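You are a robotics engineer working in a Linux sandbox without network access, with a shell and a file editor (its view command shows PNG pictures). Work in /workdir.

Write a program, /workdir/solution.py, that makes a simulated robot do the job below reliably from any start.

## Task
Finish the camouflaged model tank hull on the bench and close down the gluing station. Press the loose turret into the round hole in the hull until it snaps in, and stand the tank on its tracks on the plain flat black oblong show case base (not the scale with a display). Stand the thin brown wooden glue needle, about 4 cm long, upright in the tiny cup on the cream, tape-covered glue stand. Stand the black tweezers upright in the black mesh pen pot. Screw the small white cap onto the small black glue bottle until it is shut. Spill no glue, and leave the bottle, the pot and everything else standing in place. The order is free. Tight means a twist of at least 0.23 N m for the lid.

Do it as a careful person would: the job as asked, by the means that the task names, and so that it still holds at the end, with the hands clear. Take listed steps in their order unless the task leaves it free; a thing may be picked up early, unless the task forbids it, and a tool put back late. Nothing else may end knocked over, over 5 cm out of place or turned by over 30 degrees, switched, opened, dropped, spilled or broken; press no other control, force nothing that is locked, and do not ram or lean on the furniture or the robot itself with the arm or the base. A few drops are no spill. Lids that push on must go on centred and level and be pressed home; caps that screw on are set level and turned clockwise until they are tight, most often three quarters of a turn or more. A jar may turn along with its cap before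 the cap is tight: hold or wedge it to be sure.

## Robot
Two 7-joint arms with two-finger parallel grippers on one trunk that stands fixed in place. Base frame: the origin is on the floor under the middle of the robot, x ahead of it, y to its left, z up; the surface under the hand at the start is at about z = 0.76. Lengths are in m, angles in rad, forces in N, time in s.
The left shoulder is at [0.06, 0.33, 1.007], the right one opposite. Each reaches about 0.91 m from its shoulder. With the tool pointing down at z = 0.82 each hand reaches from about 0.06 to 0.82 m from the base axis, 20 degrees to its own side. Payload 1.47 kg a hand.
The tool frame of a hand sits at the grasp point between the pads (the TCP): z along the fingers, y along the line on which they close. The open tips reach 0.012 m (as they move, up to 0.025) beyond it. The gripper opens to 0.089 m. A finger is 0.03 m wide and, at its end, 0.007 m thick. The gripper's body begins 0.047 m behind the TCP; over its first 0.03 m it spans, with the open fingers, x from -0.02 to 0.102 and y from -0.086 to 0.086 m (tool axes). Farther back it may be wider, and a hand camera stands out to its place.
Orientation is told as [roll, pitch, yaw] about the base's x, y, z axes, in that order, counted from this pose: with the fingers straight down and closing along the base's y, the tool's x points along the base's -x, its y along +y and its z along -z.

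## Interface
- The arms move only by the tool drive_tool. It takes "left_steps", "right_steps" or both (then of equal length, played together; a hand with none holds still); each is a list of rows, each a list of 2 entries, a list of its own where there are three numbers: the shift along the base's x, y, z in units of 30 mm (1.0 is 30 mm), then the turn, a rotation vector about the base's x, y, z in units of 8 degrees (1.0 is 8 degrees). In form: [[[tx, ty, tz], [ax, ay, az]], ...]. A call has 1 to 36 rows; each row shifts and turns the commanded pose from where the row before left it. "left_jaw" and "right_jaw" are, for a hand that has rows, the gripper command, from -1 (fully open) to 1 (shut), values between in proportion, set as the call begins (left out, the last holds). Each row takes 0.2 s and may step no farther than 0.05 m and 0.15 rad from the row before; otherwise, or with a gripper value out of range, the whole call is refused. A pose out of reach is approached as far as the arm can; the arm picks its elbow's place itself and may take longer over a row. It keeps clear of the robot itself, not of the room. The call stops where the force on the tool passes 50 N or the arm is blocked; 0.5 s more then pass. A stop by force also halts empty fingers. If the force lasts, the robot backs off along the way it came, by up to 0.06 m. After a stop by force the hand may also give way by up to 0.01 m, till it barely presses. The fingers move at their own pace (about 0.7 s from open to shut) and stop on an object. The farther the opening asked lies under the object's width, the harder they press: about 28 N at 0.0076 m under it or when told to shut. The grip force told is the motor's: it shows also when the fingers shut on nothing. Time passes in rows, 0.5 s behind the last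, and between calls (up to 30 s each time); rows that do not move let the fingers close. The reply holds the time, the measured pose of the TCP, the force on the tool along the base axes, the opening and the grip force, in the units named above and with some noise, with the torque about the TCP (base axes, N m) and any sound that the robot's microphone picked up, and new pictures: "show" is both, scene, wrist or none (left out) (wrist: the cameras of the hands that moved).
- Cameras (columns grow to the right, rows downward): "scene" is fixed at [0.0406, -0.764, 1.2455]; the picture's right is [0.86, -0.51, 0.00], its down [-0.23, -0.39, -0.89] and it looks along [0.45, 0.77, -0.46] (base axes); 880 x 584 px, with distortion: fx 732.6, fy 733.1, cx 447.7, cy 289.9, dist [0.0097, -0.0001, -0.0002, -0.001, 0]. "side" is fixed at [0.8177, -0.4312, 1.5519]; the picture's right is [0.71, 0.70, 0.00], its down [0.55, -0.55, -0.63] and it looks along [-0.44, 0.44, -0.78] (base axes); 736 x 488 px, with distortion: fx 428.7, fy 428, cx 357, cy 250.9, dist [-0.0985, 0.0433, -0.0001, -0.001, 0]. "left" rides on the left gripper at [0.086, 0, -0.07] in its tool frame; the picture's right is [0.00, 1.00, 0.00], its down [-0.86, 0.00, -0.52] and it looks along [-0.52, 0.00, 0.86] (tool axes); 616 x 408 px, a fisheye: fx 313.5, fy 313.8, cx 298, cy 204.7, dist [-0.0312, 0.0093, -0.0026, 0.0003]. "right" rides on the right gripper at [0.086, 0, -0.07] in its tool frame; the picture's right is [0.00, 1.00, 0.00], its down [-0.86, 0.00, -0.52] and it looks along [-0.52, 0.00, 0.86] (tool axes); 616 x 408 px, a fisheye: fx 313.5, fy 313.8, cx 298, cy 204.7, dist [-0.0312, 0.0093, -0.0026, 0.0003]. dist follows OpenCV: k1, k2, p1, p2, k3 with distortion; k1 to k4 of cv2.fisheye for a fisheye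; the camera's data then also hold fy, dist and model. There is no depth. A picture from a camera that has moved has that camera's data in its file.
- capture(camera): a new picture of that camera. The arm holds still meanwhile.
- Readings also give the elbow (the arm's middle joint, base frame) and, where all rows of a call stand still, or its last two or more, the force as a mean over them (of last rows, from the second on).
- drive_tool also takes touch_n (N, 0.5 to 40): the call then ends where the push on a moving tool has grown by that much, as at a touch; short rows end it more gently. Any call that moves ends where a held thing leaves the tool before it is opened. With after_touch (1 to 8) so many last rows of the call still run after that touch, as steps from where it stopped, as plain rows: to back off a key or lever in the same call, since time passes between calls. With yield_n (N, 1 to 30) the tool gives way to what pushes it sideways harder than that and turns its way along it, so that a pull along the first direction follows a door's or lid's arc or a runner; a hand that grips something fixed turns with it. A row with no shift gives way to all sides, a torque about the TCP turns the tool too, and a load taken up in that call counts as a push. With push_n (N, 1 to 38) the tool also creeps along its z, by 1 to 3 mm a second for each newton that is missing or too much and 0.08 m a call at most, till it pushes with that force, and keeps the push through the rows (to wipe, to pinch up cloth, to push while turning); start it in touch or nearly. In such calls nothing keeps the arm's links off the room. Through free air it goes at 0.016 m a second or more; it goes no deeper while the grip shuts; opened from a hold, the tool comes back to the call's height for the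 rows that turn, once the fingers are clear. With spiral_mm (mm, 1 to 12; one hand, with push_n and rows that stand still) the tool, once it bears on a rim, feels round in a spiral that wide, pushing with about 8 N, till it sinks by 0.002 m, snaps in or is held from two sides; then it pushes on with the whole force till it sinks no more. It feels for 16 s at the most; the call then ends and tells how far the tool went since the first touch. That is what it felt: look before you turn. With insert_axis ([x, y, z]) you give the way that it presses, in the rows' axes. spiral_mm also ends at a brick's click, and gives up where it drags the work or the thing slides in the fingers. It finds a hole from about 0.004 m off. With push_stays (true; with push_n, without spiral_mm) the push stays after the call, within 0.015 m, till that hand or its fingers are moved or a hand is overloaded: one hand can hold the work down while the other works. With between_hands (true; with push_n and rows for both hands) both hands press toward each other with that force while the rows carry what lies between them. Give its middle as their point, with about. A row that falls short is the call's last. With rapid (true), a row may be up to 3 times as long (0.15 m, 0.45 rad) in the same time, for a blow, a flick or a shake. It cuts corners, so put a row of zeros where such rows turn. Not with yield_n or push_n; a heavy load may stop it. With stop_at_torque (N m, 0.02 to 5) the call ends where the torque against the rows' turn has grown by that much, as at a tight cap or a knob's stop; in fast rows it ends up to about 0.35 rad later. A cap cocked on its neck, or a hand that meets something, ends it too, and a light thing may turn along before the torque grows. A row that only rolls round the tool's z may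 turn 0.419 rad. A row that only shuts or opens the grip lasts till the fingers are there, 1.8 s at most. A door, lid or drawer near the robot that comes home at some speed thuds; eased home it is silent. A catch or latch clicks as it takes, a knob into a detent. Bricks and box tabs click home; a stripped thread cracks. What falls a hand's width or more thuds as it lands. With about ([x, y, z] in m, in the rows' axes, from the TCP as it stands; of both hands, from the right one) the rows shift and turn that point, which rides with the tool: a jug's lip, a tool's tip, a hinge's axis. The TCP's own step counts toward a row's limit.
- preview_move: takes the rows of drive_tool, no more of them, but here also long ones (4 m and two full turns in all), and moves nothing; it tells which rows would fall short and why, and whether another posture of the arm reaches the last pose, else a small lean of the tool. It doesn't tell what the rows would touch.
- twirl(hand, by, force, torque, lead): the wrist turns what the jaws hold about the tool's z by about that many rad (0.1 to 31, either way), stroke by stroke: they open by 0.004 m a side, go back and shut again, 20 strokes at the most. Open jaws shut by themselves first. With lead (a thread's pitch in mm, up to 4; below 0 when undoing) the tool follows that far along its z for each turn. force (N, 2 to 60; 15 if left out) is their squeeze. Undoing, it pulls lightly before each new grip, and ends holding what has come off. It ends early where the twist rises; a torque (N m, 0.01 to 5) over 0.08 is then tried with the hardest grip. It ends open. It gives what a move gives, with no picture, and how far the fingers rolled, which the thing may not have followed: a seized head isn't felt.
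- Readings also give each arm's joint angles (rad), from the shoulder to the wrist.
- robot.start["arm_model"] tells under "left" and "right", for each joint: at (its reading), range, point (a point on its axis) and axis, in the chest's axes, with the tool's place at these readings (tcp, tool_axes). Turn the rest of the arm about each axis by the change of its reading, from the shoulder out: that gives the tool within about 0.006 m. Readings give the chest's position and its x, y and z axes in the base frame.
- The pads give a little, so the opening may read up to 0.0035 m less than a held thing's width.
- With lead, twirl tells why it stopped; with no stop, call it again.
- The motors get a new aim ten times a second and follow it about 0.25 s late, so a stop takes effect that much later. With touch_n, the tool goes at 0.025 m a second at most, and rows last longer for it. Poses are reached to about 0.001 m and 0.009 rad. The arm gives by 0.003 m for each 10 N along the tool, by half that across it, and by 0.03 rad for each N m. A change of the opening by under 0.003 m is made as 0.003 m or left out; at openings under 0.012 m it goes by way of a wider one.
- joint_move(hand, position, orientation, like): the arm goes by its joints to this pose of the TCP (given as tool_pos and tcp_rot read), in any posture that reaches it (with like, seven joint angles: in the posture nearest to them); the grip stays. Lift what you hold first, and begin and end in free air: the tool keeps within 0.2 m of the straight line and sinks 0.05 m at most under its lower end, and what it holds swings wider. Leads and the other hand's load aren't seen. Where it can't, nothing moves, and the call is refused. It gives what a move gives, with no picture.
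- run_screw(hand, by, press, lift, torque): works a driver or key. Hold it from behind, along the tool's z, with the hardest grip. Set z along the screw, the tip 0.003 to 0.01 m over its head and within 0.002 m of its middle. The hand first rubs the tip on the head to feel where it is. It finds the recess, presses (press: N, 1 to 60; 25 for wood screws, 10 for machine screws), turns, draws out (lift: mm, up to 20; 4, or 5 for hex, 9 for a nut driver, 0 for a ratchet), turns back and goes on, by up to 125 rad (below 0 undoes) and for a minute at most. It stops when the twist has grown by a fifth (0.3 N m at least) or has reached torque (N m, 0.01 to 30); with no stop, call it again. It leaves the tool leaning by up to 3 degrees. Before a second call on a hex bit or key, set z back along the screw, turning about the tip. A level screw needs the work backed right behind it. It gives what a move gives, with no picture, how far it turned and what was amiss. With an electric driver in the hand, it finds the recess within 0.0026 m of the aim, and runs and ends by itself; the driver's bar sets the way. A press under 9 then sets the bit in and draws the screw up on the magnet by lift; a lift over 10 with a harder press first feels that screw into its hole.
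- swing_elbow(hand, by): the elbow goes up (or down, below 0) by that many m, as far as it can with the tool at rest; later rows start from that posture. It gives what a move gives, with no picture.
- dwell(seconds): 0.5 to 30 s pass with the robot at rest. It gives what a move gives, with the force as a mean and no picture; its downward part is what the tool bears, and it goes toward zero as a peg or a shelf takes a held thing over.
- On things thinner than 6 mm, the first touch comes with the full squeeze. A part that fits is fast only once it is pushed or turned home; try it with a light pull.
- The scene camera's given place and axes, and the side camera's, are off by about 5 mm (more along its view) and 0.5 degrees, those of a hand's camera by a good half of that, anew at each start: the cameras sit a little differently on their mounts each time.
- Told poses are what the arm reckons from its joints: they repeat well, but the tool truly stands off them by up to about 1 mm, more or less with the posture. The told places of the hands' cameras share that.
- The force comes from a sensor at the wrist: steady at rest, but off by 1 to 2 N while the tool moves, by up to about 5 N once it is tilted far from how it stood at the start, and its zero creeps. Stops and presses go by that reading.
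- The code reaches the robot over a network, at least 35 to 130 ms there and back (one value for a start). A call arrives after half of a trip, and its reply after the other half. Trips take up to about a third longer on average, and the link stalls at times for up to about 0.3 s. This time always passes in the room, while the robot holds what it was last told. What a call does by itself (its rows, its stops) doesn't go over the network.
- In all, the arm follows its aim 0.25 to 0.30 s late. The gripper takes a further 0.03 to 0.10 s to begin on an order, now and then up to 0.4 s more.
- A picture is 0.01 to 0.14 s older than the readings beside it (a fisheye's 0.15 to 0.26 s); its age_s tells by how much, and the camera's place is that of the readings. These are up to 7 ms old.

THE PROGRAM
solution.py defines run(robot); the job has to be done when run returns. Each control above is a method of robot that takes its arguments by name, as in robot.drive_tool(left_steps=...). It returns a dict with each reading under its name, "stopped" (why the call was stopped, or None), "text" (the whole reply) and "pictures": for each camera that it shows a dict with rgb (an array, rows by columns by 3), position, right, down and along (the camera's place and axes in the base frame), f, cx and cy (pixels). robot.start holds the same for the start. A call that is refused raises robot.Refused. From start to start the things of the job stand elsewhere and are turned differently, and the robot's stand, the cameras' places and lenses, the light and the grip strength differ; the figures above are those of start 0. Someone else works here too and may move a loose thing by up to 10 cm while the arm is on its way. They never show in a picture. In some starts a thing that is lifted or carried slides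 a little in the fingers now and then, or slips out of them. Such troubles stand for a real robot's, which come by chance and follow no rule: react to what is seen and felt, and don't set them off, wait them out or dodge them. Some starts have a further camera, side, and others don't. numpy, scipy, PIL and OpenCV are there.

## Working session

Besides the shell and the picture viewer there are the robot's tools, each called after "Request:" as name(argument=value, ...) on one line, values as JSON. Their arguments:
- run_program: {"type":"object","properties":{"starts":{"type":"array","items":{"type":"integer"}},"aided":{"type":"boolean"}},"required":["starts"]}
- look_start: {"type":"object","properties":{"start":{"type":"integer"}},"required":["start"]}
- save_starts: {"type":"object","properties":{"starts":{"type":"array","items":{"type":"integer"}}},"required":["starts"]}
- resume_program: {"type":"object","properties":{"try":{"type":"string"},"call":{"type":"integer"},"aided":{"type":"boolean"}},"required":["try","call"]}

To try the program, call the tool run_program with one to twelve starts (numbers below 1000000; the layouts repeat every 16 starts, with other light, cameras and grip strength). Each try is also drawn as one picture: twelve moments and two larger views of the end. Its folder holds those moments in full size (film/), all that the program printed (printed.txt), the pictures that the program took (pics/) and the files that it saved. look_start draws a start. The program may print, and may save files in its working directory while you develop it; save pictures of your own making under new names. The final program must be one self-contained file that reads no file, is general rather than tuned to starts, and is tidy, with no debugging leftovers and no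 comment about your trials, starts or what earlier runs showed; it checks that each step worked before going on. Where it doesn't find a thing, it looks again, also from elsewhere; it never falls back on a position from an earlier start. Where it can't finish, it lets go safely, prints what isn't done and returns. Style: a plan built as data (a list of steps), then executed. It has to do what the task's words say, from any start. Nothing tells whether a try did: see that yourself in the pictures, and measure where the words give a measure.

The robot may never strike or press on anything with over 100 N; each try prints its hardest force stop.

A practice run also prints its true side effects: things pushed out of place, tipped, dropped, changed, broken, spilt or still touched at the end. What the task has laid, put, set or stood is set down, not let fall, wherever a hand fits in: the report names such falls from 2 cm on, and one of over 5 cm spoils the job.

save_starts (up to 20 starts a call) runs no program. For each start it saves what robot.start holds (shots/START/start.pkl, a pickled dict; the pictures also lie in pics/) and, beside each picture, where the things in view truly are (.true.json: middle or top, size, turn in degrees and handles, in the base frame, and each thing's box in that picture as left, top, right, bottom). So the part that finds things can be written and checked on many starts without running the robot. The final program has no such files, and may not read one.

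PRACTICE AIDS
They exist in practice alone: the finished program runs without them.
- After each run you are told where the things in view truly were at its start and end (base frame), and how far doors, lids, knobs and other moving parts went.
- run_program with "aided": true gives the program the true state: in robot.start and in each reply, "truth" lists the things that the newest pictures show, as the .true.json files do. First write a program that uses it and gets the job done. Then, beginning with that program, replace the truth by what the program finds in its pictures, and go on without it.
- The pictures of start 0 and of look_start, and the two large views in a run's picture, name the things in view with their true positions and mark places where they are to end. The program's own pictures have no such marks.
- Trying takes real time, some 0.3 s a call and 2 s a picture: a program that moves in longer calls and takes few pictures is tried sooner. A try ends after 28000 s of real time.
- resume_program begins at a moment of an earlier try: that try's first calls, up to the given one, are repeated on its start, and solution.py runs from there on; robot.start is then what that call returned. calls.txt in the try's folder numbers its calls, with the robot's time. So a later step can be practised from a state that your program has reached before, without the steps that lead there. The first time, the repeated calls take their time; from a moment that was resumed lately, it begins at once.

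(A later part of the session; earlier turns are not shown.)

```bash
cd /workdir; cat src/a_head.py src/b_arm.py src/c_hand.py
```

```text
"""Finish the model tank and close down the gluing station.

A tool pose is the array (x, y, z, heading, tilt).  The jaws always close along a level line.  The
heading is the compass direction of the hand's camera side; the tilt is 0 with the fingers straight
down and grows as the camera side rises.  Lengths are in m, angles in rad.
"""
import math
import warnings
from dataclasses import dataclass, replace
from functools import lru_cache

import cv2
import numpy as np
from scipy import ndimage
from scipy.optimize import least_squares
from scipy.spatial.transform import Rotation

BENCH = 0.76            # height of the bench top
CLUTTER = 0.779         # only the fingers go below this height
AIRY = 1.0              # height at which an arm may change its posture
WIDE_OPEN = 0.0888
DEG = math.pi / 180
UP = np.array([0.0, 0.0, 1.0])


class Setback(Exception):
    """A step did not work; the message says how that showed."""


class Slip(Setback):
    """A thing has left the fingers."""


class Missing(Setback):
    """The things with these names could not be found."""

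    def __str__(self):
        return "nowhere to be seen: " + ", ".join(self.args)


# ------------------------------------------------------------------------------------- geometry

def norm(v, **kw):
    return np.linalg.norm(v, axis=-1, **kw)


def wrap(angle):
    return (angle + math.pi) % math.tau - math.pi


def compass(angle):
    """Level unit vector(s) at the angle from the base's x."""
    angle = np.asarray(angle, float)
    return np.stack([np.cos(angle), np.sin(angle), 0 * angle], -1)


def bearing(v):
    return math.atan2(v[1], v[0])


def circle(count):
    return np.arange(count) * math.tau / count


def level(p, z):
    return np.array([p[0], p[1], z])


def turn(axis, angle):
    """Rotation matrices about the coordinate axis with this index."""
    angle = np.asarray(angle, float)
    i, j = (axis + 1) % 3, (axis + 2) % 3
    m = np.zeros(angle.shape + (3, 3))
    m[..., axis, axis] = 1
    m[..., i, i] = m[..., j, j] = np.cos(angle)
    m[..., j, i] = np.sin(angle)
    m[..., i, j] = -m[..., j, i]
    return m


def tool_axes(pose):
    return turn(2, pose[..., 3]) @ turn(1, -pose[..., 4]) * [1, -1, -1]


def pose_for(point, heading, tilt=0.0, spot=(0.0, 0.0, 0.0)):
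    """The pose that brings a spot, given in tool axes, to the point."""
    pose = np.array([*point, heading, tilt], float)
    pose[:3] -= tool_axes(pose) @ spot
    return pose


def moved(pose, shift):
    return pose + np.r_[shift, 0, 0]


def raised(pose, height):
    return moved(pose, UP * max(height - pose[2], 0))


def between(keys, count):
    """The keys (next to last axis) joined by straight lines of so many steps each."""
    keys = np.asarray(keys, float)
    share = np.arange(1, count + 1)[:, None] / count
    legs = keys[..., :-1, None, :] + share * np.diff(keys, axis=-2)[..., None, :]
    return np.concatenate([keys[..., :1, :], legs.reshape(*keys.shape[:-2], -1, keys.shape[-1])], -2)


def oblong(length, width, start=None):
    """Corners of a rectangle along x, centred unless its start is given."""
    x = -length / 2 if start is None else start
    return np.array([[x, -width / 2], [x + length, -width / 2], [x + length, width / 2], [x, width / 2]])


def disc(radius, count=24):
    return radius * compass(circle(count))[:, :2]


# ------------------------------------------------------------------------------ arms and the room

FINGERS, BODY, LINKS = slice(0, 46), slice(46, 66), slice(66, 74)     # the balls round a whole arm


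def tip_reach(gap):
    """How far the fingertips stand out beyond the TCP at this opening."""
    return float(np.interp(gap, [0, 0.011, 0.022, 0.045, 0.067, WIDE_OPEN],
                           [0.0244, 0.025, 0.0253, 0.0236, 0.0195, 0.0124]))


def hand_balls(gap):
    """Balls (x, y, z, radius; tool axes) that cover the fingers, and those of the rest of the hand."""
    tip, y = tip_reach(gap), gap / 2
    fingers = [(x, y + 0.0035, tip - back, 0.0035)
               for x in (-0.012, -0.004, 0.004, 0.012) for back in (0.0035, 0.013, 0.025, 0.037)]
    fingers += [(x, y + 0.008, tip - back, 0.005) for x in (-0.004, 0.004) for back in (0.012, 0.024, 0.036)]
    fingers += [(0, y + 0.014, tip - 0.05, 0.012)]
    body = [(0, 0.04 + 0.41 * gap, -0.04 - 0.3 * gap, 0.013), (0, 0.02 + 0.25 * gap, -0.045, 0.014),
            (0, 0.032, -0.067, 0.023), (0, 0.011, -0.067, 0.023), (0, 0.024, -0.1, 0.03), (0, 0.014, -0.135, 0.039)]
    fingers, body = (np.vstack([part, np.multiply(part, [1, -1, 1, 1])]) for part in (fingers, body))
    middle = [(-0.037, 0, -0.099, 0.022), (-0.036, 0, -0.112, 0.021), (-0.015, 0, -0.08, 0.022), (0.09, 0, -0.08, 0.019),
              (0.07, 0, -0.097, 0.01), (0.05, 0, -0.111, 0.01), (0, 0, -0.18, 0.05), (0, 0, -0.23, 0.05)]
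    return fingers, np.vstack([body, middle])


def carried(balls, place, axes):
    """Tool-frame balls in the base frame, for any array of tool places and axes."""
    centres = place[..., None, :] + balls[:, :3] @ np.swapaxes(axes, -1, -2)
    return np.concatenate([centres, np.broadcast_to(balls[:, 3:], centres.shape[:-1] + (1,))], -1)


def ball_gap(a, b):
    """Least distance between two sets of balls (next to last axis)."""
    a, b = a.astype(np.float32), b.astype(np.float32)
    apart = a[..., :3] @ np.swapaxes(-2 * b[..., :3], -1, -2)
    apart += (a[..., :3] ** 2).sum(-1)[..., :, None]
    apart += (b[..., :3] ** 2).sum(-1)[..., None, :] + 1e-6
    np.sqrt(apart, out=apart)
    apart -= a[..., :, None, 3]
    apart -= b[..., None, :, 3]
    return apart.reshape(*apart.shape[:-2], apart.shape[-2] * apart.shape[-1]).min(-1)


class Chain:
    """Kinematics of one arm; every method takes whole arrays of postures."""

    UPPER = np.array([0.0525, 0, 0.293])
    FORE = np.array([-0.0775, 0, 0.3425])
    HAND = np.array([-0.076, 0, 0.2468])
    FLIP = np.diag([-1.0, -1.0, 1.0])

    def __init__(self, model, chest):
        self.shoulder = np.add(model["point"][0], chest)
        self.limits = np.array(model["range"])
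        self.limits[3, 0] = 0.48                # the arm is stretched straight at 0.4
        self.sign = np.ones(7)
        self.sign[::2] = np.sign(model["axis"][0][2])

    def forward(self, q):
        """Place and axes of the tool, the elbow, the wrist, and the axes of the seven links."""
        links, axes = [], np.eye(3)
        for joint in range(7):
            axes = axes @ turn(2 - joint % 2, q[..., joint] * self.sign[joint])
            links.append(axes)
        elbow = self.shoulder + links[2] @ self.UPPER
        wrist = elbow + links[3] @ self.FORE
        return wrist + links[5] @ self.HAND, axes @ self.FLIP, elbow, wrist, links

    def postures(self, pose):
        """All postures that reach the pose, on a grid of angles of the last joint."""
        q7 = np.linspace(*self.limits[6], 240)
        r6 = tool_axes(pose) @ self.FLIP @ turn(2, -q7)
        span = pose[:3] - r6 @ self.HAND - self.shoulder
        length = norm(span, keepdims=True)
        a, b = norm(self.UPPER), norm(self.FORE)
        found = []
        with np.errstate(invalid="ignore", divide="ignore"):
            q4 = (np.arccos((length[:, 0] ** 2 - a * a - b * b) / (2 * a * b))
                  + math.atan2(*self.UPPER[::2]) - math.atan2(*self.FORE[::2]))
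            bend = turn(1, q4)
            u, u3 = span / length, (self.UPPER + bend @ self.FORE) / length
            v3 = np.cross([0, 1, 0], u3)
            along = (u * r6[:, :, 1]).sum(1, keepdims=True)
            across = r6[:, :, 1] - along * u
            size = norm(across, keepdims=True)
            cos = -((bend[:, :, 2] * u3).sum(1) / (bend[:, :, 2] * v3).sum(1))[:, None] * along / size
            for side in (1, -1):
                v = (cos * across + side * np.sqrt(1 - cos ** 2) * np.cross(u, across)) / size
                r3 = np.stack([u, v, np.cross(u, v)], 2) @ np.stack([u3, v3, np.cross(u3, v3)], 1)
                rest = np.swapaxes(r3 @ bend, 1, 2) @ r6
                q5, q6 = np.arctan2(-rest[:, 0, 1], rest[:, 1, 1]), np.arctan2(-rest[:, 2, 0], rest[:, 2, 2])
                for k in (1, -1):
                    found.append(np.c_[np.arctan2(k * r3[:, 1, 2], k * r3[:, 0, 2]), k * np.arccos(r3[:, 2, 2]),
                                       np.arctan2(k * r3[:, 2, 1], -k * r3[:, 2, 0]), q4, q5, q6, q7])
            q = np.vstack(found) * self.sign
            return q[self.leeway(q).min(1) > 0.15]

    def good_postures(self, pose, count):
        """The most relaxed postures at the pose, unlike each other."""
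        q, chosen = self.postures(pose), []
        q = q[np.argsort(self.strain(q))]
        while len(q) and len(chosen) < count:
            chosen.append(q[0])
            q = q[norm(q - q[0]) > 1.0]
        return chosen

    def leeway(self, q):
        return np.minimum(q - self.limits[:, 0], self.limits[:, 1] - q)

    def strain(self, q):
        """How awkward a posture is: joints near their limits, a low elbow, twisted arms."""
        low_elbow = self.shoulder[2] + 0.3 - self.forward(q)[2][..., 2]
        return (12 * (np.clip(0.45 - self.leeway(q), 0, None) ** 2).sum(-1) + 2 * low_elbow
                + 0.05 * q[..., 2] ** 2 + 0.02 * q[..., 4] ** 2)

    def follow(self, q, path):
        """The postures through which the robot's least-motion control takes q along the paths."""
        goal_axes, trail, miss = tool_axes(path), [], 0
        for step in range(path.shape[-2]):
            for _ in range(2):
                place, axes, elbow, wrist, links = self.forward(q)
                pivots = np.stack([self.shoulder + 0 * place] * 3 + [elbow, wrist, wrist, place], -2)
                spins = np.stack([link[..., 2 - j % 2] for j, link in enumerate(links)], -2) * self.sign[:, None]
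                rates = np.concatenate([np.cross(spins, place[..., None, :] - pivots), spins], -1)
                twist = np.cross(axes, goal_axes[..., step, :, :], axis=-2).sum(-1) / 2
                error = np.concatenate([path[..., step, :3] - place, twist], -1)
                square = np.swapaxes(rates, -1, -2) @ rates + 1e-5 * np.eye(6)
                q = q + (rates @ np.linalg.solve(square, error[..., None]))[..., 0]
            trail.append(q)
            miss = np.maximum(miss, norm(error[..., :3]))
        return np.stack(trail, -2), miss

    def link_balls(self, q):
        """Balls round the upper arm (three), the forearm (three) and the wrist (two)."""
        _, _, elbow, wrist, links = self.forward(q)
        knee = elbow + links[3][..., 0] * self.FORE[0]
        centres = [self.shoulder + 0 * elbow, (self.shoulder + elbow) / 2, elbow, 0.8 * knee + 0.2 * wrist,
                   0.55 * knee + 0.45 * wrist, 0.25 * knee + 0.75 * wrist, wrist, wrist + links[5][..., 0] * self.HAND[0]]
        radii = np.broadcast_to([0.075, 0.075, 0.075, 0.06, 0.055, 0.055, 0.06, 0.05], elbow.shape[:-1] + (8,))
        return np.concatenate([np.stack(centres, -2), radii[..., None]], -1)


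class Room:
    """What stands on the bench, as outlines with heights, for measuring clearances."""

    CELL, CORNER, CELLS = 0.002, np.array([-0.1, -0.9]), (600, 900)

    def __init__(self, blocks):
        cells = {}
        for outline, top in blocks:
            corners = np.round((outline - self.CORNER)[:, ::-1] / self.CELL).astype(np.int32)
            cells.setdefault(top, []).append(corners.tobytes())
        self.layers = [(np.float32(top), self.distances(*outlines)) for top, outlines in cells.items()]

    @staticmethod
    @lru_cache(32)
    def distances(*outlines):
        """For each cell, the square of the level distance to the nearest of the outlines."""
        free = np.ones(Room.CELLS, np.uint8)
        for outline in outlines:
            cv2.fillPoly(free, [np.frombuffer(outline, np.int32).reshape(-1, 2)], 0)
        return (cv2.distanceTransform(free, cv2.DIST_L2, 5).ravel() * np.float32(Room.CELL)) ** 2

    def clearance(self, balls, floor=-1.0):
        cell = np.clip(np.round((balls[..., :2] - self.CORNER) / self.CELL).astype(int), 0, np.subtract(self.CELLS, 1))
        cell, z = cell[..., 0] * self.CELLS[1] + cell[..., 1], balls[..., 2].astype(np.float32)
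        square = np.full_like(z, np.inf)
        for top, aside in self.layers:
            np.minimum(square, aside[cell] + np.maximum(z - top, 0) ** 2, out=square)
        return (np.minimum(np.sqrt(square), z - floor) - balls[..., 3]).min(-1)

# --------------------------------------------------------------------------------------- motion

DOWNWARD = np.diag([-1.0, 1.0, -1.0])       # tool axes at roll, pitch and yaw 0
TRUNK = np.array([(0.06, y, z, 0.065) for y in (0.33, -0.33) for z in (0.78, 0.86, 0.94)]
                 + [(-0.1, 0, z, 0.04) for z in np.arange(0.8, 1.6, 0.06)])
NO_LOAD = np.zeros((0, 4))
HEADROOM = 0.012                            # least clearance of the fingers and their load in flight
FLIGHT_LEVELS = [0.82, 0.835, 0.85, 0.88, 0.92, 0.97, 1.03, 1.1]


@dataclass
class Way:
    """One way of doing something: the poses that a hand goes through, and what speaks against it."""
    hand: "Hand"
    poses: list
    gap: float
    cost: float = 0.0


@dataclass
class Route:
    """How a hand gets to a way and on through it: the key poses, and the trail of its postures."""
    cost: float
    way: Way
    keys: list
    by_joints: bool                         # whether it first has to go by its joints to the trail's start
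    trail: np.ndarray = None


def rows_through(place, axes, poses):
    """The shifts and turns that lead from the place and axes through the poses."""
    turns = tool_axes(poses) @ np.swapaxes([axes, *tool_axes(poses[:-1])], 1, 2)
    return np.c_[np.diff([place, *poses[:, :3]], axis=0), Rotation.from_matrix(turns).as_rotvec()]


def in_short_rows(rows):
    """The same motion, with rows that are too long for the robot cut into equal parts."""
    parts = np.maximum(np.ceil(np.maximum(norm(rows[:, :3]) / 0.049, norm(rows[:, 3:]) / 0.148)), 1).astype(int)
    return list(np.repeat(rows / parts[:, None], parts, 0))


def penalty(clearance, least, ample):
    """0 with ample clearance, rising to 3 at the least that is allowed, endless below that."""
    return np.where(clearance < least, np.inf, 3 * np.clip((ample - clearance) / (ample - least), 0, 1) ** 2)


def crowding(arms, other):
    """Penalty for how close an arm, in any array of postures, comes to the other; both are given as balls."""
    cost = penalty(np.minimum(ball_gap(arms[..., LINKS, :], other), ball_gap(arms, other[LINKS])), 0.04, 0.08)
    close = norm(arms[..., 0, :3] - other[0, :3]) < 0.35
    near = arms[close]
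    bodies = np.minimum(ball_gap(near[:, BODY], other[:LINKS.start]), ball_gap(near[:, FINGERS], other[BODY]))
    cost[close] += penalty(bodies, 0.004, 0.03) + penalty(ball_gap(near[:, FINGERS], other[FINGERS]), 0.0, 0.005)
    return cost


def flight_cost(room, place, axes, gap, load):
    """Penalty for how close a hand and its load come to things at these places in the air."""
    fingers, body = hand_balls(gap)
    ends = room.clearance(carried(np.vstack([fingers, load]), place, axes), CLUTTER)
    return (penalty(room.clearance(carried(body, place, axes), CLUTTER), 0.005, 0.03)
            + np.where(ends < HEADROOM, np.inf, 0))


class Hand:
    """One arm with its gripper: readings, straight moves, and routes that keep clear of everything."""

    def __init__(self, robot, side, readings):
        self.robot, self.side, self.readings = robot, side, readings
        self.chain = Chain(robot.start["arm_model"][side], robot.start["chest position"])
        self.other = None
        self.hold = None                        # what the hand has picked up
        self.aim = None                         # the commanded place and axes, while they are known
        self.rest = np.array([0.3, math.copysign(0.44, self.chain.shoulder[1]), 1.12])

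    def read(self, name):
        return np.array(self.readings[f"{self.side}_{name}"])

    place = property(lambda self: self.read("tool_pos"))
    axes = property(lambda self: Rotation.from_euler("xyz", self.read("tcp_rot")).as_matrix() @ DOWNWARD)
    joints = property(lambda self: self.read("joint angles"))
    gap = property(lambda self: float(self.read("finger_gap")))
    load = property(lambda self: self.hold.balls if self.hold else NO_LOAD)
    airy = property(lambda self: AIRY + len(self.load) * 0.008)

    @property
    def pose(self):
        axes = self.axes
        return np.r_[self.place, math.atan2(axes[0, 1], -axes[1, 1]), math.atan2(axes[2, 0], -axes[2, 2])]

    def call(self, control, **arguments):
        try:
            reply = getattr(self.robot, control)(**arguments)
        except self.robot.Refused as refusal:
            raise Setback(f"{control} was refused: {refusal}") from None
        self.readings.update(reply)
        return reply

    def picture(self):
        return self.robot.capture(camera=self.side)["pictures"][self.side]

    def steps(self, rows):
        """The robot's form of the rows; here a row is a shift in m and a rotation vector in rad."""
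        return {f"{self.side}_steps": [[(row[:3] / 0.03).tolist(), (row[3:] / (8 * DEG)).tolist()]
                                       for row in np.asarray(rows, float)]}

    def drive(self, rows, gap=None, **options):
        options.update(self.steps(rows))
        if gap is not None:
            options[f"{self.side}_jaw"] = float(np.clip(1 - 2 * gap / WIDE_OPEN, -1, 1))
        aim, self.aim = self.aim, None
        reply = self.call("drive_tool", **options)
        self.check_hold()
        if gap is not None and not reply["stopped"]:
            self.aim = aim
        return reply

    def check_hold(self):
        if self.hold and self.gap < self.hold.width / 2:
            raise Slip(f"the {self.hold.name} slipped out of the fingers")

    def set_gap(self, gap):
        self.drive(np.zeros((1, 6)), gap)

    def line(self, *poses, step=None, **options):
        """Straight through the poses, turning the short way round; tells why it stopped, if it did."""
        step = step or (0.03 if self.hold else 0.04)
        keys = np.array([self.pose, *poses])
        keys[:, 3] = np.unwrap(keys[:, 3])
        (place, axes), rows = self.aim or (self.place, self.axes), []
        for a, b in zip(keys, keys[1:]):
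            count = max(math.ceil(norm(b[:3] - a[:3]) / step), math.ceil(norm(b[3:] - a[3:]) / 0.13), 1)
            if rows and rows[-1][:3] @ (b - a)[:3] < 0.9 * norm(rows[-1][:3]) * norm((b - a)[:3]):
                rows.append(np.zeros(6))        # the arm would cut the corner otherwise
            rows += in_short_rows(rows_through(place, axes, between([a, b], count)[1:]))
            place, axes = b[:3], tool_axes(b)
        for first in range(0, len(rows), 36):
            reply = self.drive(rows[first:first + 36], **options)
            if reply["stopped"]:
                return reply["stopped"]
            if any("out of reach" in key for key in reply):
                raise Setback(f"the {self.side} arm was at the end of its reach")
        self.aim = place, axes
        return None

    def go(self, *poses, **options):
        """Like line, but the hand has to get there."""
        for _ in range(3):
            stopped = self.line(*poses, **options)
            if stopped and "left the tool" not in stopped:
                raise Setback(f"the {self.side} hand was {stopped}")
            if not stopped:
                if norm(self.place - poses[-1][:3]) < 0.002 and abs(self.axes - tool_axes(poses[-1])).max() < 0.03:
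                    return
                self.aim, poses = None, poses[-1:]
        raise Setback(f"the {self.side} hand did not reach its place")

    def touch(self, pose, force=3.0):
        """Slowly toward the pose; tells whether something was met on the way."""
        return bool(self.line(pose, step=0.004, touch_n=force))

    def press(self, rows, force):
        """Push down with the force through the rows, then ease off."""
        self.drive(rows, push_n=force)
        self.drive([[0, 0, 0.0003 * max(self.lift() - 3, 0), 0, 0, 0]])

    def lift(self):
        """The steady upward force on the hand."""
        self.drive(np.zeros((4, 6)))
        return self.read("mean force")[2]

    def balls(self, q=None, gap=None):
        """Balls round the whole arm, as it stands unless told otherwise."""
        q = self.joints if q is None else q
        hand = carried(np.vstack(hand_balls(self.gap if gap is None else gap)), *self.chain.forward(q)[:2])
        return np.concatenate([hand, self.chain.link_balls(q)], -2)

    def arm_cost(self, room, trails, gap):
        """Penalty for trails of postures: strain, and closeness to the room and to the robot.

        A trail that begins in the present posture may take a few steps to get out of a tight spot.
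        """
        balls = self.balls(trails, gap)
        body, links = balls[..., BODY, :], balls[..., LINKS, :]
        own = np.minimum(ball_gap(np.concatenate([balls[..., :LINKS.start:3, :], links[..., 2:, :]], -2), TRUNK),
                         ball_gap(body, links[..., :4, :]))
        cost = (penalty(room.clearance(links[..., 1:, :], CLUTTER), 0.01, 0.04) + penalty(own, 0.0, 0.03)
                + penalty(self.chain.leeway(trails).min(-1), 0.12, 0.3) / 3 + self.chain.strain(trails))
        cost += crowding(balls, self.other.balls())
        leaving = np.logical_and.accumulate(np.isinf(cost), -1) & (norm(trails - self.joints) < 0.6)
        return 0.5 * (np.where(leaving, 3, cost).max(-1) + cost[..., -1])

    def rated(self, room, routes, postures):
        """The routes that the arm can follow from the postures, with that cost added."""
        if not routes:
            return []
        trails, miss = self.chain.follow(np.array(postures), between([route.keys for route in routes], 12))
        steps = norm(np.diff(trails, axis=1))
        costs = self.arm_cost(room, trails, max(route.way.gap for route in routes)) + 0.04 * steps.sum(1)
        costs[(miss > 0.004) | (steps.max(1) > 0.9)] = np.inf
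        return [replace(route, cost=route.cost + cost, trail=trail)
                for route, cost, trail in zip(routes, costs, trails) if np.isfinite(cost)]

    def direct_routes(self, room, ways, here, q, gap, load):
        """Routes up, across and down from the pose here, which leave the posture to the robot."""
        routes, haste = [], 2 if len(load) else 1
        for way in ways:
            first = way.poses[0]
            short = wrap(first[3] - here[3])
            for swing in (short, short - math.copysign(math.tau, short))[:1 + (abs(short) > 0.6)]:
                poses = np.add(way.poses, [0, 0, 0, here[3] + swing - first[3], 0])
                heights = np.unique(np.maximum(FLIGHT_LEVELS, min(here[2], first[2])))
                legs = np.array([[here, raised(here, z), raised(poses[0], z), poses[0]] for z in heights])
                paths = between(legs[:, 1:], 14)
                cost = flight_cost(room, paths[..., :3], tool_axes(paths), gap, load).max(-1)
                cost += haste * (2 * norm(np.diff(legs[..., :3], axis=1)).sum(1) + 0.15 * abs(swing))
                if np.isfinite(cost.min()):
                    routes.append(Route(way.cost + cost.min(), way, [*legs[cost.argmin()], *poses[1:]], False))
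        return self.rated(room, routes, [q] * len(routes))

    def joint_routes(self, room, ways):
        """Routes by the joints to a fresh posture high above each way's first pose."""
        routes, postures = [], []
        for way in ways:
            above = raised(way.poses[0], self.airy)
            for q in self.chain.good_postures(above, 4):
                effort = 2 * norm(above[:3] - self.place) + 0.1 * norm(q - self.joints) + (6 if self.hold else 0.8)
                routes.append(Route(way.cost + effort, way, [above, *way.poses], True))
                postures.append(q)
        return self.rated(room, routes, postures)

    def swing_keys(self, room, start, goal):
        """Postures through which the joints can go from start to goal, or None."""
        halfway = (start + goal) / 2
        rests = self.chain.good_postures(np.r_[self.rest, 0, 0], 3)
        for via in ([], [halfway - [0, 0.3 * np.sign(halfway[1]), 0, 0, 0, 0, 0]], *([q] for q in rests)):
            keys = np.array([start, *via, goal])
            trail = between(keys, 30)
            flight = flight_cost(room, *self.chain.forward(trail)[:2], self.gap, self.load).max()
            if np.isfinite(flight + self.arm_cost(room, trail, self.gap)):
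                return keys
        return None

    def move_joints(self, goal, depth=0):
        """Go by the joints to the posture, in halves where the robot finds no way."""
        place, axes = self.chain.forward(goal)[:2]
        with warnings.catch_warnings():
            warnings.simplefilter("ignore")     # any of the angles will do where they aren't unique
            angles = Rotation.from_matrix(axes @ DOWNWARD).as_euler("xyz")
        try:
            reply = self.call("joint_move", hand=self.side, position=place.tolist(),
                              orientation=angles.tolist(), like=goal.tolist())
        except Setback:
            if depth == 2:
                raise
            self.move_joints((self.joints + goal) / 2, depth + 1)
            return self.move_joints(goal, depth + 1)
        self.aim = None
        self.check_hold()
        if reply["stopped"]:
            raise Setback(f"the {self.side} arm was {reply['stopped']}")

    def rise(self, room):
        """Up to where the posture may change, and toward the shoulder if the arm is too short otherwise."""
        top, inward = raised(self.pose, self.airy), compass(bearing(self.chain.shoulder - self.place))
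        for pull in (0, 0.06, 0.12, 0.18):
            way = Way(self, [moved(top, inward * pull)], self.gap)
            for route in self.direct_routes(room, [way], self.pose, self.joints, self.gap, self.load):
                return self.go(*route.keys[1:])
        return self.go(top)

    def travel(self, room, route):
        """Go along the route to the first pose of its way, unless it turns out to be barred; tells which."""
        if not route.by_joints:
            rows = rows_through(self.place, self.axes, between(route.keys, 7)[1:])
            if any("fall short" in key for key in self.call("preview_move", **self.steps(rows))):
                return False
            up, across, down = route.keys[1:4]
            self.go(up, (up + across) / 2, across, down)
            return True
        self.rise(room)
        keys = self.swing_keys(room, self.joints, route.trail[0])
        if keys is None:
            return False
        for a, b in zip(keys, keys[1:]):
            for q in between([a, b], math.ceil(abs(b - a)[:6].max() / 0.7 + 0.01))[1:]:
                self.move_joints(q)
        self.go(route.way.poses[0])
        return True


def cleared(room, ways, gap, load):
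    """The ways with their first pose raised as far as it takes to fly there."""
    kept = []
    for way in ways:
        firsts = np.add(way.poses[0], np.outer(np.arange(0, 0.2, 0.005), [0, 0, 1, 0, 0]))
        cost = flight_cost(room, firsts[:, :3], tool_axes(firsts), gap, load) + 0.06 * np.arange(len(firsts))
        if np.isfinite(cost.min()):
            kept.append(replace(way, poses=[firsts[cost.argmin()], *way.poses[1:]], cost=way.cost + 0.06 * cost.argmin()))
    return kept


def feasible(room, ways):
    """The ways on which the hand itself stays clear of things, with their closeness added to the cost."""
    kept = []
    for way in ways:
        path = between([way.poses[0], *way.poses], 5)
        fingers, body = (carried(balls, path[:, :3], tool_axes(path)) for balls in hand_balls(way.gap))
        cost = (penalty(room.clearance(body, BENCH), 0.003, 0.02) + penalty(room.clearance(fingers), 0.0, 0.008)).max()
        if np.isfinite(cost):
            kept.append(replace(way, cost=way.cost + float(cost)))
    return kept


def plan_routes(room, work_room, ways, then=None):
    """Routes to the ways, the best first.

    work_room is the room without what the ways are meant to touch.  then tells, for a route, the
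    cost of what has to follow it.
    """
    routes = []
    for hand in dict.fromkeys(way.hand for way in ways):
        own = feasible(work_room, cleared(room, [way for way in ways if way.hand is hand], hand.gap, hand.load))
        routes += hand.direct_routes(room, own, hand.pose, hand.joints, hand.gap, hand.load)
        routes += hand.joint_routes(room, own)
    routes.sort(key=lambda route: route.cost)
    if then:
        whole, least = [], math.inf
        for route in routes[:150]:
            if whole and route.cost + least - 0.5 > whole[0].cost:
                break
            more = then(route)
            if np.isfinite(more):
                least = min(least, more, 3.0)
                whole = sorted(whole + [replace(route, cost=route.cost + more)], key=lambda route: route.cost)
        routes = whole
    if not routes:
        raise Setback("no arm can get there")
    return routes
```

```bash
cd /workdir; cat src/d_things.py src/d2_eyes.py
```

```text
# ------------------------------------------------------------------------------------ the things

@dataclass
class Thing:
    """Where a thing is: the foot of its axis, and the direction in which it points."""
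    place: np.ndarray
    angle: float = 0.0

    spot = property(lambda self: complex(*self.place[:2]))

    def point(self, along, up=0.0):
        return self.place + along * compass(self.angle) + up * UP

    def spread(self, points):
        """Points given in the thing's own axes, in the base frame."""
        n = points.shape[-1]
        return points @ turn(2, self.angle)[:n, :n].T + self.place[:n]

    def like(self, other, pose):
        """The pose that stands to this thing as the given one does to the other."""
        swing = wrap(self.angle - other.angle)
        return np.r_[self.place + turn(2, swing) @ (pose[:3] - other.place), pose[3] + swing, pose[4]]


BOTTLE_TOP, CUP_DEPTH, POT_TOP, POT_FLOOR, DECK, CASE_TOP = 0.073, 0.019, 0.098, 0.004, 0.022, 0.012
HULL = oblong(0.104, 0.05, -0.0555)         # about the hole, which lies a little toward the front
STAND = (disc(0.042), 0.006)                # about the cup that it bears

# Outlines and heights of the room that each thing takes up.
BLOCKS = {
    "cap": [(disc(0.009), 0.016)],
    "bottle": [(disc(0.014), BOTTLE_TOP)],
    "capped bottle": [(disc(0.014), 0.079)],
    "turret": [(oblong(0.046, 0.034, -0.026), 0.018), (oblong(0.08, 0.004, 0), 0.018)],
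    "hull": [(HULL, DECK)],
    "tank": [(HULL, DECK), (oblong(0.052, 0.034), 0.034), (oblong(0.16, 0.004), 0.034)],
    "case": [(oblong(0.16, 0.075), CASE_TOP)],
    "tank on its base": [(oblong(0.16, 0.075), CASE_TOP + 0.034)],
    "tweezers": [],
    "pot": [(disc(0.041), POT_TOP)],
    "filled pot": [(disc(0.052), 0.147)],
    "needle": [],
    "cup": [STAND, (disc(0.007), CUP_DEPTH)],
    "filled cup": [STAND, (disc(0.018), 0.037)],
    "curing box": [(oblong(0.19, 0.19, -0.15) + [0, 0.065], 0.111), (oblong(0.04, 0.09, 0.04) + [0, 0.065], 0.055)],
}

# ---------------------------------------------------------------------------------------- sight

EYE = np.array([0.0861, 0.0, -0.0695])      # place and axes of a hand's camera in tool axes
EYE_AXES = np.array([[0, 1, 0], [-0.857, 0, -0.516], [-0.516, 0, 0.857]]).T
FAINT = 0.15                                # a score that isn't worth a second look
TINTS = np.float32([[0.5, 0.5, -1], [1, -1, 0]]).T      # from red, green and blue to yellowness and redness
LIGHT, YELLOW, RED, STREAK = range(4)       # the channels of a view, all on a logarithmic scale


def mirrored(points):
    return np.vstack([points, np.multiply(points, [1, -1, 1])])


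def fisheye(lens, rays):
    """The pixels at which rays, given in the camera's axes, show."""
    aside = np.maximum(norm(rays[..., :2]), 1e-9)
    angle = np.arctan2(aside, rays[..., 2])
    radius = angle * np.polyval([*lens["dist"][::-1], 1], angle ** 2)
    return rays[..., :2] * (radius / aside)[..., None] * [lens["f"], lens["fy"]] + [lens["cx"], lens["cy"]]


def log_colours(picture):
    return np.log(cv2.GaussianBlur(picture["rgb"].astype(np.float32), None, 0.6) + 12)


def values_at(image, pixels):
    return ndimage.map_coordinates(image, [pixels[..., 1], pixels[..., 0]], order=1, mode="nearest")


def corrected(place, axes, error):
    return place + axes @ error[:3], axes @ Rotation.from_rotvec(error[3:]).as_matrix()


class Mount:
    """How a hand's camera truly sits, judged by where the open fingers show in pictures of different places."""

    EDGES = mirrored(np.vstack([np.linspace((0.015, 0.0464, 0.012), (0.015, 0.05, 0.012), 4),
                                np.linspace((0.011, 0.0443, 0.0124), (-0.012, 0.0443, 0.0124), 8),
                                np.linspace((-0.015, 0.0443, 0.008), (-0.015, 0.0443, -0.021), 8),
                                np.linspace((0.015, 0.0516, 0.01), (0.015, 0.0516, 0.001), 5)]))
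    PADS = mirrored(np.linspace((0, 0.0444, 0.005), (0, 0.0444, -0.02), 10))
    FINGER = np.array([(x, y, z) for x in (-0.016, 0.016) for y, z in ((0.0435, 0.0135), (0.053, 0.0135), (0.0435, -0.04), (0.06, -0.04))])
    KNUCKLES = np.array([(0.012, y, z) for y, z in ((0.05, -0.02), (0.09, -0.02), (0.11, -0.06), (0.05, -0.06))])
    BODY_ROW = 360                          # the gripper's body fills the picture from this row on

    def __init__(self, pictures):
        self.lens = pictures[0]
        brightest = np.max([picture["rgb"].max(2) for picture in pictures], 0).astype(np.float32)
        halfway = (np.percentile(values_at(brightest, self.pixels(self.PADS, np.zeros(6))), 25) + np.median(brightest)) / 2
        dark = cv2.resize(brightest, None, fx=3, fy=3, interpolation=cv2.INTER_CUBIC) < halfway
        outside = (ndimage.distance_transform_edt(~dark) - ndimage.distance_transform_edt(dark)) / 3

        def misfit(error):
            return values_at(outside, 3 * self.pixels(self.EDGES, error) + 1)

        shifts = np.mgrid[-6:7, -6:7, -4:5, :1, :1, :1].reshape(6, -1).T * [0.0015, 0.0015, 0.003, 0, 0, 0]
        rough = min(shifts, key=lambda error: np.minimum(abs(misfit(error)), 4).sum())
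        self.error = least_squares(lambda error: np.r_[misfit(error) / 0.5, error / 0.004], rough,
                                   x_scale=0.001, loss="soft_l1").x
        self.neutral = np.median([log_colours(picture)[:self.BODY_ROW] @ TINTS for picture in pictures], (0, 1, 2))
        self.hidden = np.zeros(brightest.shape, np.uint8)
        self.hidden[self.BODY_ROW:] = 1
        for part in (self.FINGER, self.KNUCKLES):
            for corners in np.split(self.pixels(mirrored(part), self.error), 2):
                cv2.fillConvexPoly(self.hidden, cv2.convexHull(np.round(corners).astype(np.int32)), 1)

    def pixels(self, points, error):
        place, axes = corrected(EYE, EYE_AXES, error)
        return fisheye(self.lens, (points - place) @ axes)


class View:
    """A picture redrawn as a plain camera in the same place would see it, looking straight down.

    Places on the bench are complex numbers here: x + iy.
    """

    FOCUS, HALF = 320, 330                  # in pixels

    def __init__(self, picture, mount):
        told = Rotation.from_matrix(np.transpose([picture["right"], picture["down"], picture["along"]])).as_matrix()
        place, axes = corrected(np.array(picture["position"]), told, mount.error)
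        self.spot, self.height = complex(*place[:2]), place[2]
        y, x = np.mgrid[-self.HALF:self.HALF + 1, -self.HALF:self.HALF + 1] / self.FOCUS
        pixels = fisheye(picture, np.stack([x, y, -np.ones_like(x)], -1) @ axes).astype(np.float32)
        colours = log_colours(picture)
        tints = np.maximum(colours @ TINTS - mount.neutral, -0.08)      # blue and green count as plain grey
        green = colours[..., 1].copy()
        channels = colours.max(2), *cv2.split(tints), abs(green - cv2.GaussianBlur(green, None, 1.5))
        self.channels = [cv2.remap(np.where(mount.hidden, np.nan, channel), pixels, None, cv2.INTER_LINEAR, borderValue=np.nan)
                         for channel in channels]

    def sample(self, channel, points, spots, angles, foot):
        """The channel at a thing's points (columns) for each of its poses (rows); nan where they don't show."""
        scale = (self.FOCUS / (self.height - foot - points[:, 2])).astype(np.float32)
        offsets = np.exp(1j * angles[:, None]).astype(np.complex64) * (points[:, 0] + 1j * points[:, 1]).astype(np.complex64)
        pixels = ((spots - self.spot)[:, None].astype(np.complex64) + offsets) * scale + self.HALF * (1 + 1j)
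        pixels = pixels.view(np.float32).reshape(len(spots), -1, 2)
        return np.vstack([cv2.remap(self.channels[channel], pixels[first:first + 30000], None, cv2.INTER_LINEAR, borderValue=np.nan)
                          for first in range(0, len(spots), 30000)])


@dataclass
class Cue:
    """Points of a thing that differ in a channel from their partners round it: fully so by `full`, not at all by `none`.

    Of several sets of partners the most telling counts, since the thing itself may hide some.  Without
    partners, the points' own level counts.
    """
    channel: int
    points: np.ndarray
    partners: list
    full: float
    none: float = 0.0

    def strength(self, view, *poses):
        own = view.sample(self.channel, self.points, *poses)
        others = [view.sample(self.channel, partners, *poses) for partners in self.partners] or [0]
        shares = [(own - other - self.none) / (self.full - self.none) for other in others]
        share = np.clip(np.fmax.reduce(shares), -1, 1)
        shown = np.isfinite(share)
        count = shown.sum(1)
        return np.where(count >= 0.55 * shown.shape[1], np.nansum(share, 1) / np.maximum(count, 1), np.nan)


@dataclass
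class Sighting:
    score: float
    spot: complex
    angle: float


@dataclass
class Look:
    """What a thing looks like from above.  Its first cue is the same however the thing is turned."""
    cues: list
    sure: float                             # the least score that counts from close by; from afar, half of it does
    turns: int = 1                          # how many directions have to be tried
    step: float = 0.002                     # and how closely spaced the places
    foot: float = BENCH
    reversible: bool = False

    def scores(self, view, spots, angles, least=-1.0):
        """From 0 to 1 for each pose, nan where too little of the thing would show; exact only from least on."""
        scores = np.ones(len(spots))
        for cue in self.cues[::-1]:
            live = scores > least
            if live.any():
                scores[live] *= np.maximum(cue.strength(view, spots[live], angles[live], self.foot), 0)
        return scores

    def settled(self, view, spot, angle):
        """The middle of the poses that fit best close to the given one; None if they don't show."""
        turning = (self.turns > 1) * 4
        x, y, turned = np.mgrid[-7:8, -7:8, -turning:turning + 1].reshape(3, -1)
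        for fineness in (0.3, 0.2):
            spots = spot + (x + 1j * y) * self.step * fineness
            angles = angle + turned * math.tau / self.turns * fineness
            scores = self.scores(view, spots, angles)
            if np.isnan(scores).mean() > 0.5:
                return None
            best = np.nanmax(scores)
            weights = np.exp((np.nan_to_num(scores) - best) / 0.03)
            spot, angle = np.average(spots, weights=weights), np.average(angles, weights=weights)
        return Sighting(float(best), spot, float(angle))

    def sightings(self, view, middle, radius, count):
        """The places within the radius of the middle where the view looks most like the thing."""
        x, y = np.mgrid[-radius:radius:self.step, -radius:radius:self.step].reshape(2, -1)
        spots = middle + (x + 1j * y)[np.hypot(x, y) < radius]
        spots = spots[(spots.real > 0.14) & (abs(spots.imag) < 0.55)]
        rough = np.nan_to_num(self.cues[0].strength(view, spots, np.zeros(1), self.foot))
        spots = spots[np.argsort(-rough)[:np.clip((rough > 0.4).sum(), 1, 2000)]]
        spots, angles = np.repeat(spots, self.turns), np.tile(circle(self.turns), len(spots))
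        scores, found = np.nan_to_num(self.scores(view, spots, angles, FAINT)), []
        while len(found) < count and scores.max() > FAINT:
            best = scores.argmax()
            found.append(self.settled(view, spots[best], angles[best]))
            scores[(abs(spots - spots[best]) < 4 * self.step) & (np.cos(angles - angles[best]) > 0)] = 0
        return sorted(filter(None, found), key=lambda sighting: -sighting.score)

    def thing(self, sighting, expected_angle=0.0):
        """The thing as sighted; where several directions look alike, the one nearest to the expected."""
        alike = 2 if self.reversible else 1
        angle = expected_angle + (self.turns > 1) * wrap(alike * (sighting.angle - expected_angle)) / alike
        return Thing(np.array([sighting.spot.real, sighting.spot.imag, self.foot]), angle)


# The points of the looks are written in mm.

def dots(*points):
    return np.array(points) / 1000


def ring(radius, z, count=16):
    return (radius * compass(circle(count)) + z * UP) / 1000


def frame(back, front, half, z):
    """Points along the four sides of an oblong."""
    sides = np.linspace((back, half, z), (front, half, z), 10)[1:-1]
    return mirrored(np.vstack([sides, [(x, share * half, z) for x in (back, front) for share in (0.2, 0.6)]])) / 1000


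def strip(xs, ys, z):
    """Points on both sides of the x axis."""
    return mirrored(np.transpose(np.broadcast_arrays(xs, ys, z))) / 1000


BLADES = np.array([[-68, -60, -52, -42, -30, -18, -6, 6, 18, 30, 42, 51], [0, 0, 0, 0.4, 1.2, 2, 2.7, 3.2, 3.5, 3.5, 3.3, 3]])
TURRET_SIDES = np.array([[-25, -25, -20, -13, -1, 5, 10, 14], [3, 9, 14.7, 16, 16, 15.5, 12, 7.5]])
TURRET_NORMALS = np.array([[-1, -1, -0.25, 0, 0, 0.1, 0.72, 0.72], [0, 0, 0.97, 1, 1, 1, 0.7, 0.7]])
SHOULDERS = [ring(radius, 44) for radius in (11.6, 12.4, 13.2)]
HANDLE = dots(*((x, 0, 2) for x in (-4.5, -2, 0, 2, 4.5)))
SLOTS = np.array([(x, y, 105) for x in (-122, -107, -92) for y in np.arange(8, 90, 19)]) / 1000
HULL_CUES = [Cue(YELLOW, frame(-50, 42, 21.5, 22), [frame(-55, 47.5, 26, 22), frame(-58, 51, 28, 0)], 0.12),
             Cue(LIGHT, strip([-46, -46, -41, -41], [6, 12, 6, 12], 22), [strip(-33, [6, 12, 6, 12], 22)], -0.12, 0.2)]
RIM_CUE = Cue(LIGHT, np.tile(ring(38, 97, 12), (2, 1)), [np.vstack([ring(33, 97, 12), ring(43, 97, 12)])], -0.4)
CASE_CUE = Cue(LIGHT, frame(-77, 77, 34.5, 12), [frame(-83, 83, 40.5, z) for z in (12, 0)], -0.5)
LOOKS = {
    "cap": Look([Cue(LIGHT, ring(7, 16), [ring(10.5, 16), ring(11, 0)], 0.16),
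                 Cue(YELLOW, ring(6, 16), [ring(13, 16), ring(13, 0)], 0.04, -0.03),
                 Cue(LIGHT, ring(13, 0), [ring(3, 16)], -0.6, -0.9),
                 Cue(LIGHT, ring(18, 0), [ring(11, 16), ring(11, 0)], 0.05, -0.1),
                 Cue(STREAK, ring(3, 16), [ring(8.6, 16)], -0.01, 0.01)], 0.7),
    "bottle": Look([Cue(LIGHT, ring(11.8, 46), [ring(15.5, 44)], -0.5),
                    Cue(LIGHT, ring(3, 73), [ring(16, 44)], -1.0),
                    Cue(LIGHT, ring(9, 57), [ring(11.8, 47)], 0.3, -0.2)], 0.55),
    "capped bottle": Look([Cue(LIGHT, ring(3, 78), SHOULDERS, 0.6), Cue(LIGHT, ring(7.5, 78), SHOULDERS, 0.6),
                           Cue(LIGHT, ring(17, 44), SHOULDERS, 0.4)], 0.6, step=0.001),
    "turret": Look([Cue(YELLOW, ring(9, 14), [ring(31, 14)], 0.12),
                    Cue(YELLOW, strip(*(TURRET_SIDES - 1.8 * TURRET_NORMALS), 14),
                        [strip(*(TURRET_SIDES + 2 * TURRET_NORMALS), z) for z in (14, 5)], 0.2),
                    Cue(YELLOW, strip(np.arange(28, 73, 11), 0, 12), [strip(np.arange(28, 73, 11), 4.5, 12)], 0.1, -0.02)],
                   0.6, turns=120, foot=BENCH + 0.004),
    "hull": Look([Cue(LIGHT, ring(8.8, 22), [ring(12, 22)], -0.7),
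                  Cue(LIGHT, ring(9.7, 22), [ring(11, 22)], -1.0, 1.5), *HULL_CUES], 0.5, turns=48),
    "tank": Look([Cue(YELLOW, ring(15, 25), [ring(62, 10)], 0.15), *HULL_CUES,
                  Cue(LIGHT, strip([-12, -8, -4, 0, 4], 3, 28), [strip(-30, [6, 8, 10, 12, 14], 22)], -0.3, -0.5)],
                 0.45, turns=48, step=0.003),
    "case": Look([Cue(LIGHT, ring(25, 12), [ring(95, 0)], -0.4, 0.3), CASE_CUE,
                  Cue(STREAK, frame(-60, 60, 22, 12), [], 0.04, 0.08)], 0.4, turns=72, step=0.003, reversible=True),
    "tank on its base": Look([Cue(YELLOW, ring(15, 37), [], 0.15), CASE_CUE,
                              Cue(LIGHT, frame(-42, 42, 18, 34), [frame(-72, 72, 34.5, 12)], 0.4)],
                             0.4, turns=72, step=0.003, reversible=True),
    "tweezers": Look([Cue(LIGHT, ring(1.5, 4), [ring(10, 4)], -0.15, 0.15),
                      Cue(LIGHT, strip(*BLADES[:, 7:], 4), [strip(BLADES[0, 7:], 0, 4)], -0.1, 0.7),
                      Cue(LIGHT, strip([-67, -67], 0, 4), [strip([-73, -78], 0, 4)], -0.3, 0.8),
                      Cue(LIGHT, strip([51, 51], 3, 4), [strip([58, 63], 3, 4)], -0.3, 0.6),
                      Cue(LIGHT, strip([-64, -58, -52, -46], 0, 4), [strip([-64, -58, -52, -46], 3, 4)], -0.35),
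                      *(Cue(LIGHT, blade, [blade + [0, aside, 0]], -0.45)
                        for blade, aside in zip(np.split(strip(*BLADES, 4), 2), (0.005, -0.005)))], 0.38, turns=180),
    "pot": Look([RIM_CUE, Cue(LIGHT, ring(28, 4), [ring(46, 0)], -0.4)], 0.7),
    "filled pot": Look([RIM_CUE, Cue(LIGHT, strip([43, 45, 47], 0, 97), [strip([43, 45, 47], 5, 97)], -0.3)], 0.85, turns=180),
    "needle": Look([Cue(YELLOW, ring(0.5, 2), [ring(9, 0)], 0.18),
                    Cue(STREAK, strip([-22, -16, -12, 34, 40, 46], 1, 1), [], 0.04, 0.08),
                    Cue(STREAK, strip(np.arange(10, 27, 4), 2.5, 1), [], 0.03, 0.08),
                    Cue(STREAK, strip(np.arange(10, 27, 2), 0, 1), [strip(np.arange(10, 27, 2), 3, 1)], 0.02, -0.04),
                    Cue(RED, HANDLE, [HANDLE + [0, aside, 0] for aside in (-0.004, 0.004)], 0.06),
                    Cue(RED, HANDLE, [ring(9, 0, 5)], 0.16, 0.27),
                    *(Cue(YELLOW, dots((3 * end, 0, 2)), [dots((9.5 * end, 0, 2))], 0.17) for end in (1, -1)),
                    *(Cue(YELLOW, HANDLE, [HANDLE + [0, aside, 0]], 0.17) for aside in (-0.0035, 0.0035))],
                   0.5, turns=72, step=0.0015),
    "cup": Look([Cue(YELLOW, ring(4.8, 19), [ring(8.5, 19), ring(9, 0)], -0.12),
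                 Cue(YELLOW, ring(11, 0), [], 0.12, 0.0),
                 Cue(RED, ring(9, 0), [], 0.02, 0.07),
                 Cue(LIGHT, ring(3, 15), [ring(10, 0)], 0, -0.3)], 0.75, foot=BENCH + 0.019),
    "filled cup": Look([Cue(RED, ring(0.5, 28), [ring(5.5, 28)], 0.06), Cue(YELLOW, ring(0.5, 28), [ring(5.5, 28)], 0.12)],
                       0.85, step=0.001, foot=BENCH + 0.019),
    "curing box": Look([Cue(RED, ring(4, 108), [ring(24, 105)], 0.4, 0.2),
                        Cue(LIGHT, SLOTS, [SLOTS + [0, 0.0095, 0]], -0.4, -0.15)], 0.8, turns=180, step=0.003),
}


def ranked(look, views):
    """Sightings of a thing, the best first, each judged by all views that show its place."""
    candidates, judged = [], []
    for view in views:
        candidates += look.sightings(view, view.spot, 0.3, 3)
    for candidate in sorted(candidates, key=lambda sighting: -sighting.score):
        if all(abs(candidate.spot - other.spot) > 0.006 or math.cos(candidate.angle - other.angle) < 0 for other in judged):
            seen = [(look.settled(view, candidate.spot, candidate.angle), abs(candidate.spot - view.spot))
                    for view in views if abs(candidate.spot - view.spot) < 0.32]
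            scores, weights = zip((candidate.score, 1), *((sighting.score, (0.1 + aside) ** -2) for sighting, aside in seen if sighting))
            judged.append(replace(candidate, score=np.average(scores, weights=weights)))
    return sorted(judged, key=lambda sighting: -sighting.score)


def found(name, views, vain_spots):
    """The likeliest place of the thing in views from afar, or None.  Spots looked at in vain count for less."""
    def worth(sighting):
        return sighting.score * 0.7 ** sum(abs(sighting.spot - spot) < 0.015 for spot in vain_spots)

    look = LOOKS[name]
    best = max(ranked(look, views), key=worth, default=None)
    return look.thing(best) if best and worth(best) > look.sure / 2 else None


def located(name, view, expected):
    """The thing as a view from close by shows it near its expected place, or None."""
    look = LOOKS[name]
    for best in look.sightings(view, expected.spot, 0.03, 3)[:1]:
        if best.score > look.sure:
            return look.thing(best, expected.angle)
    return None
```

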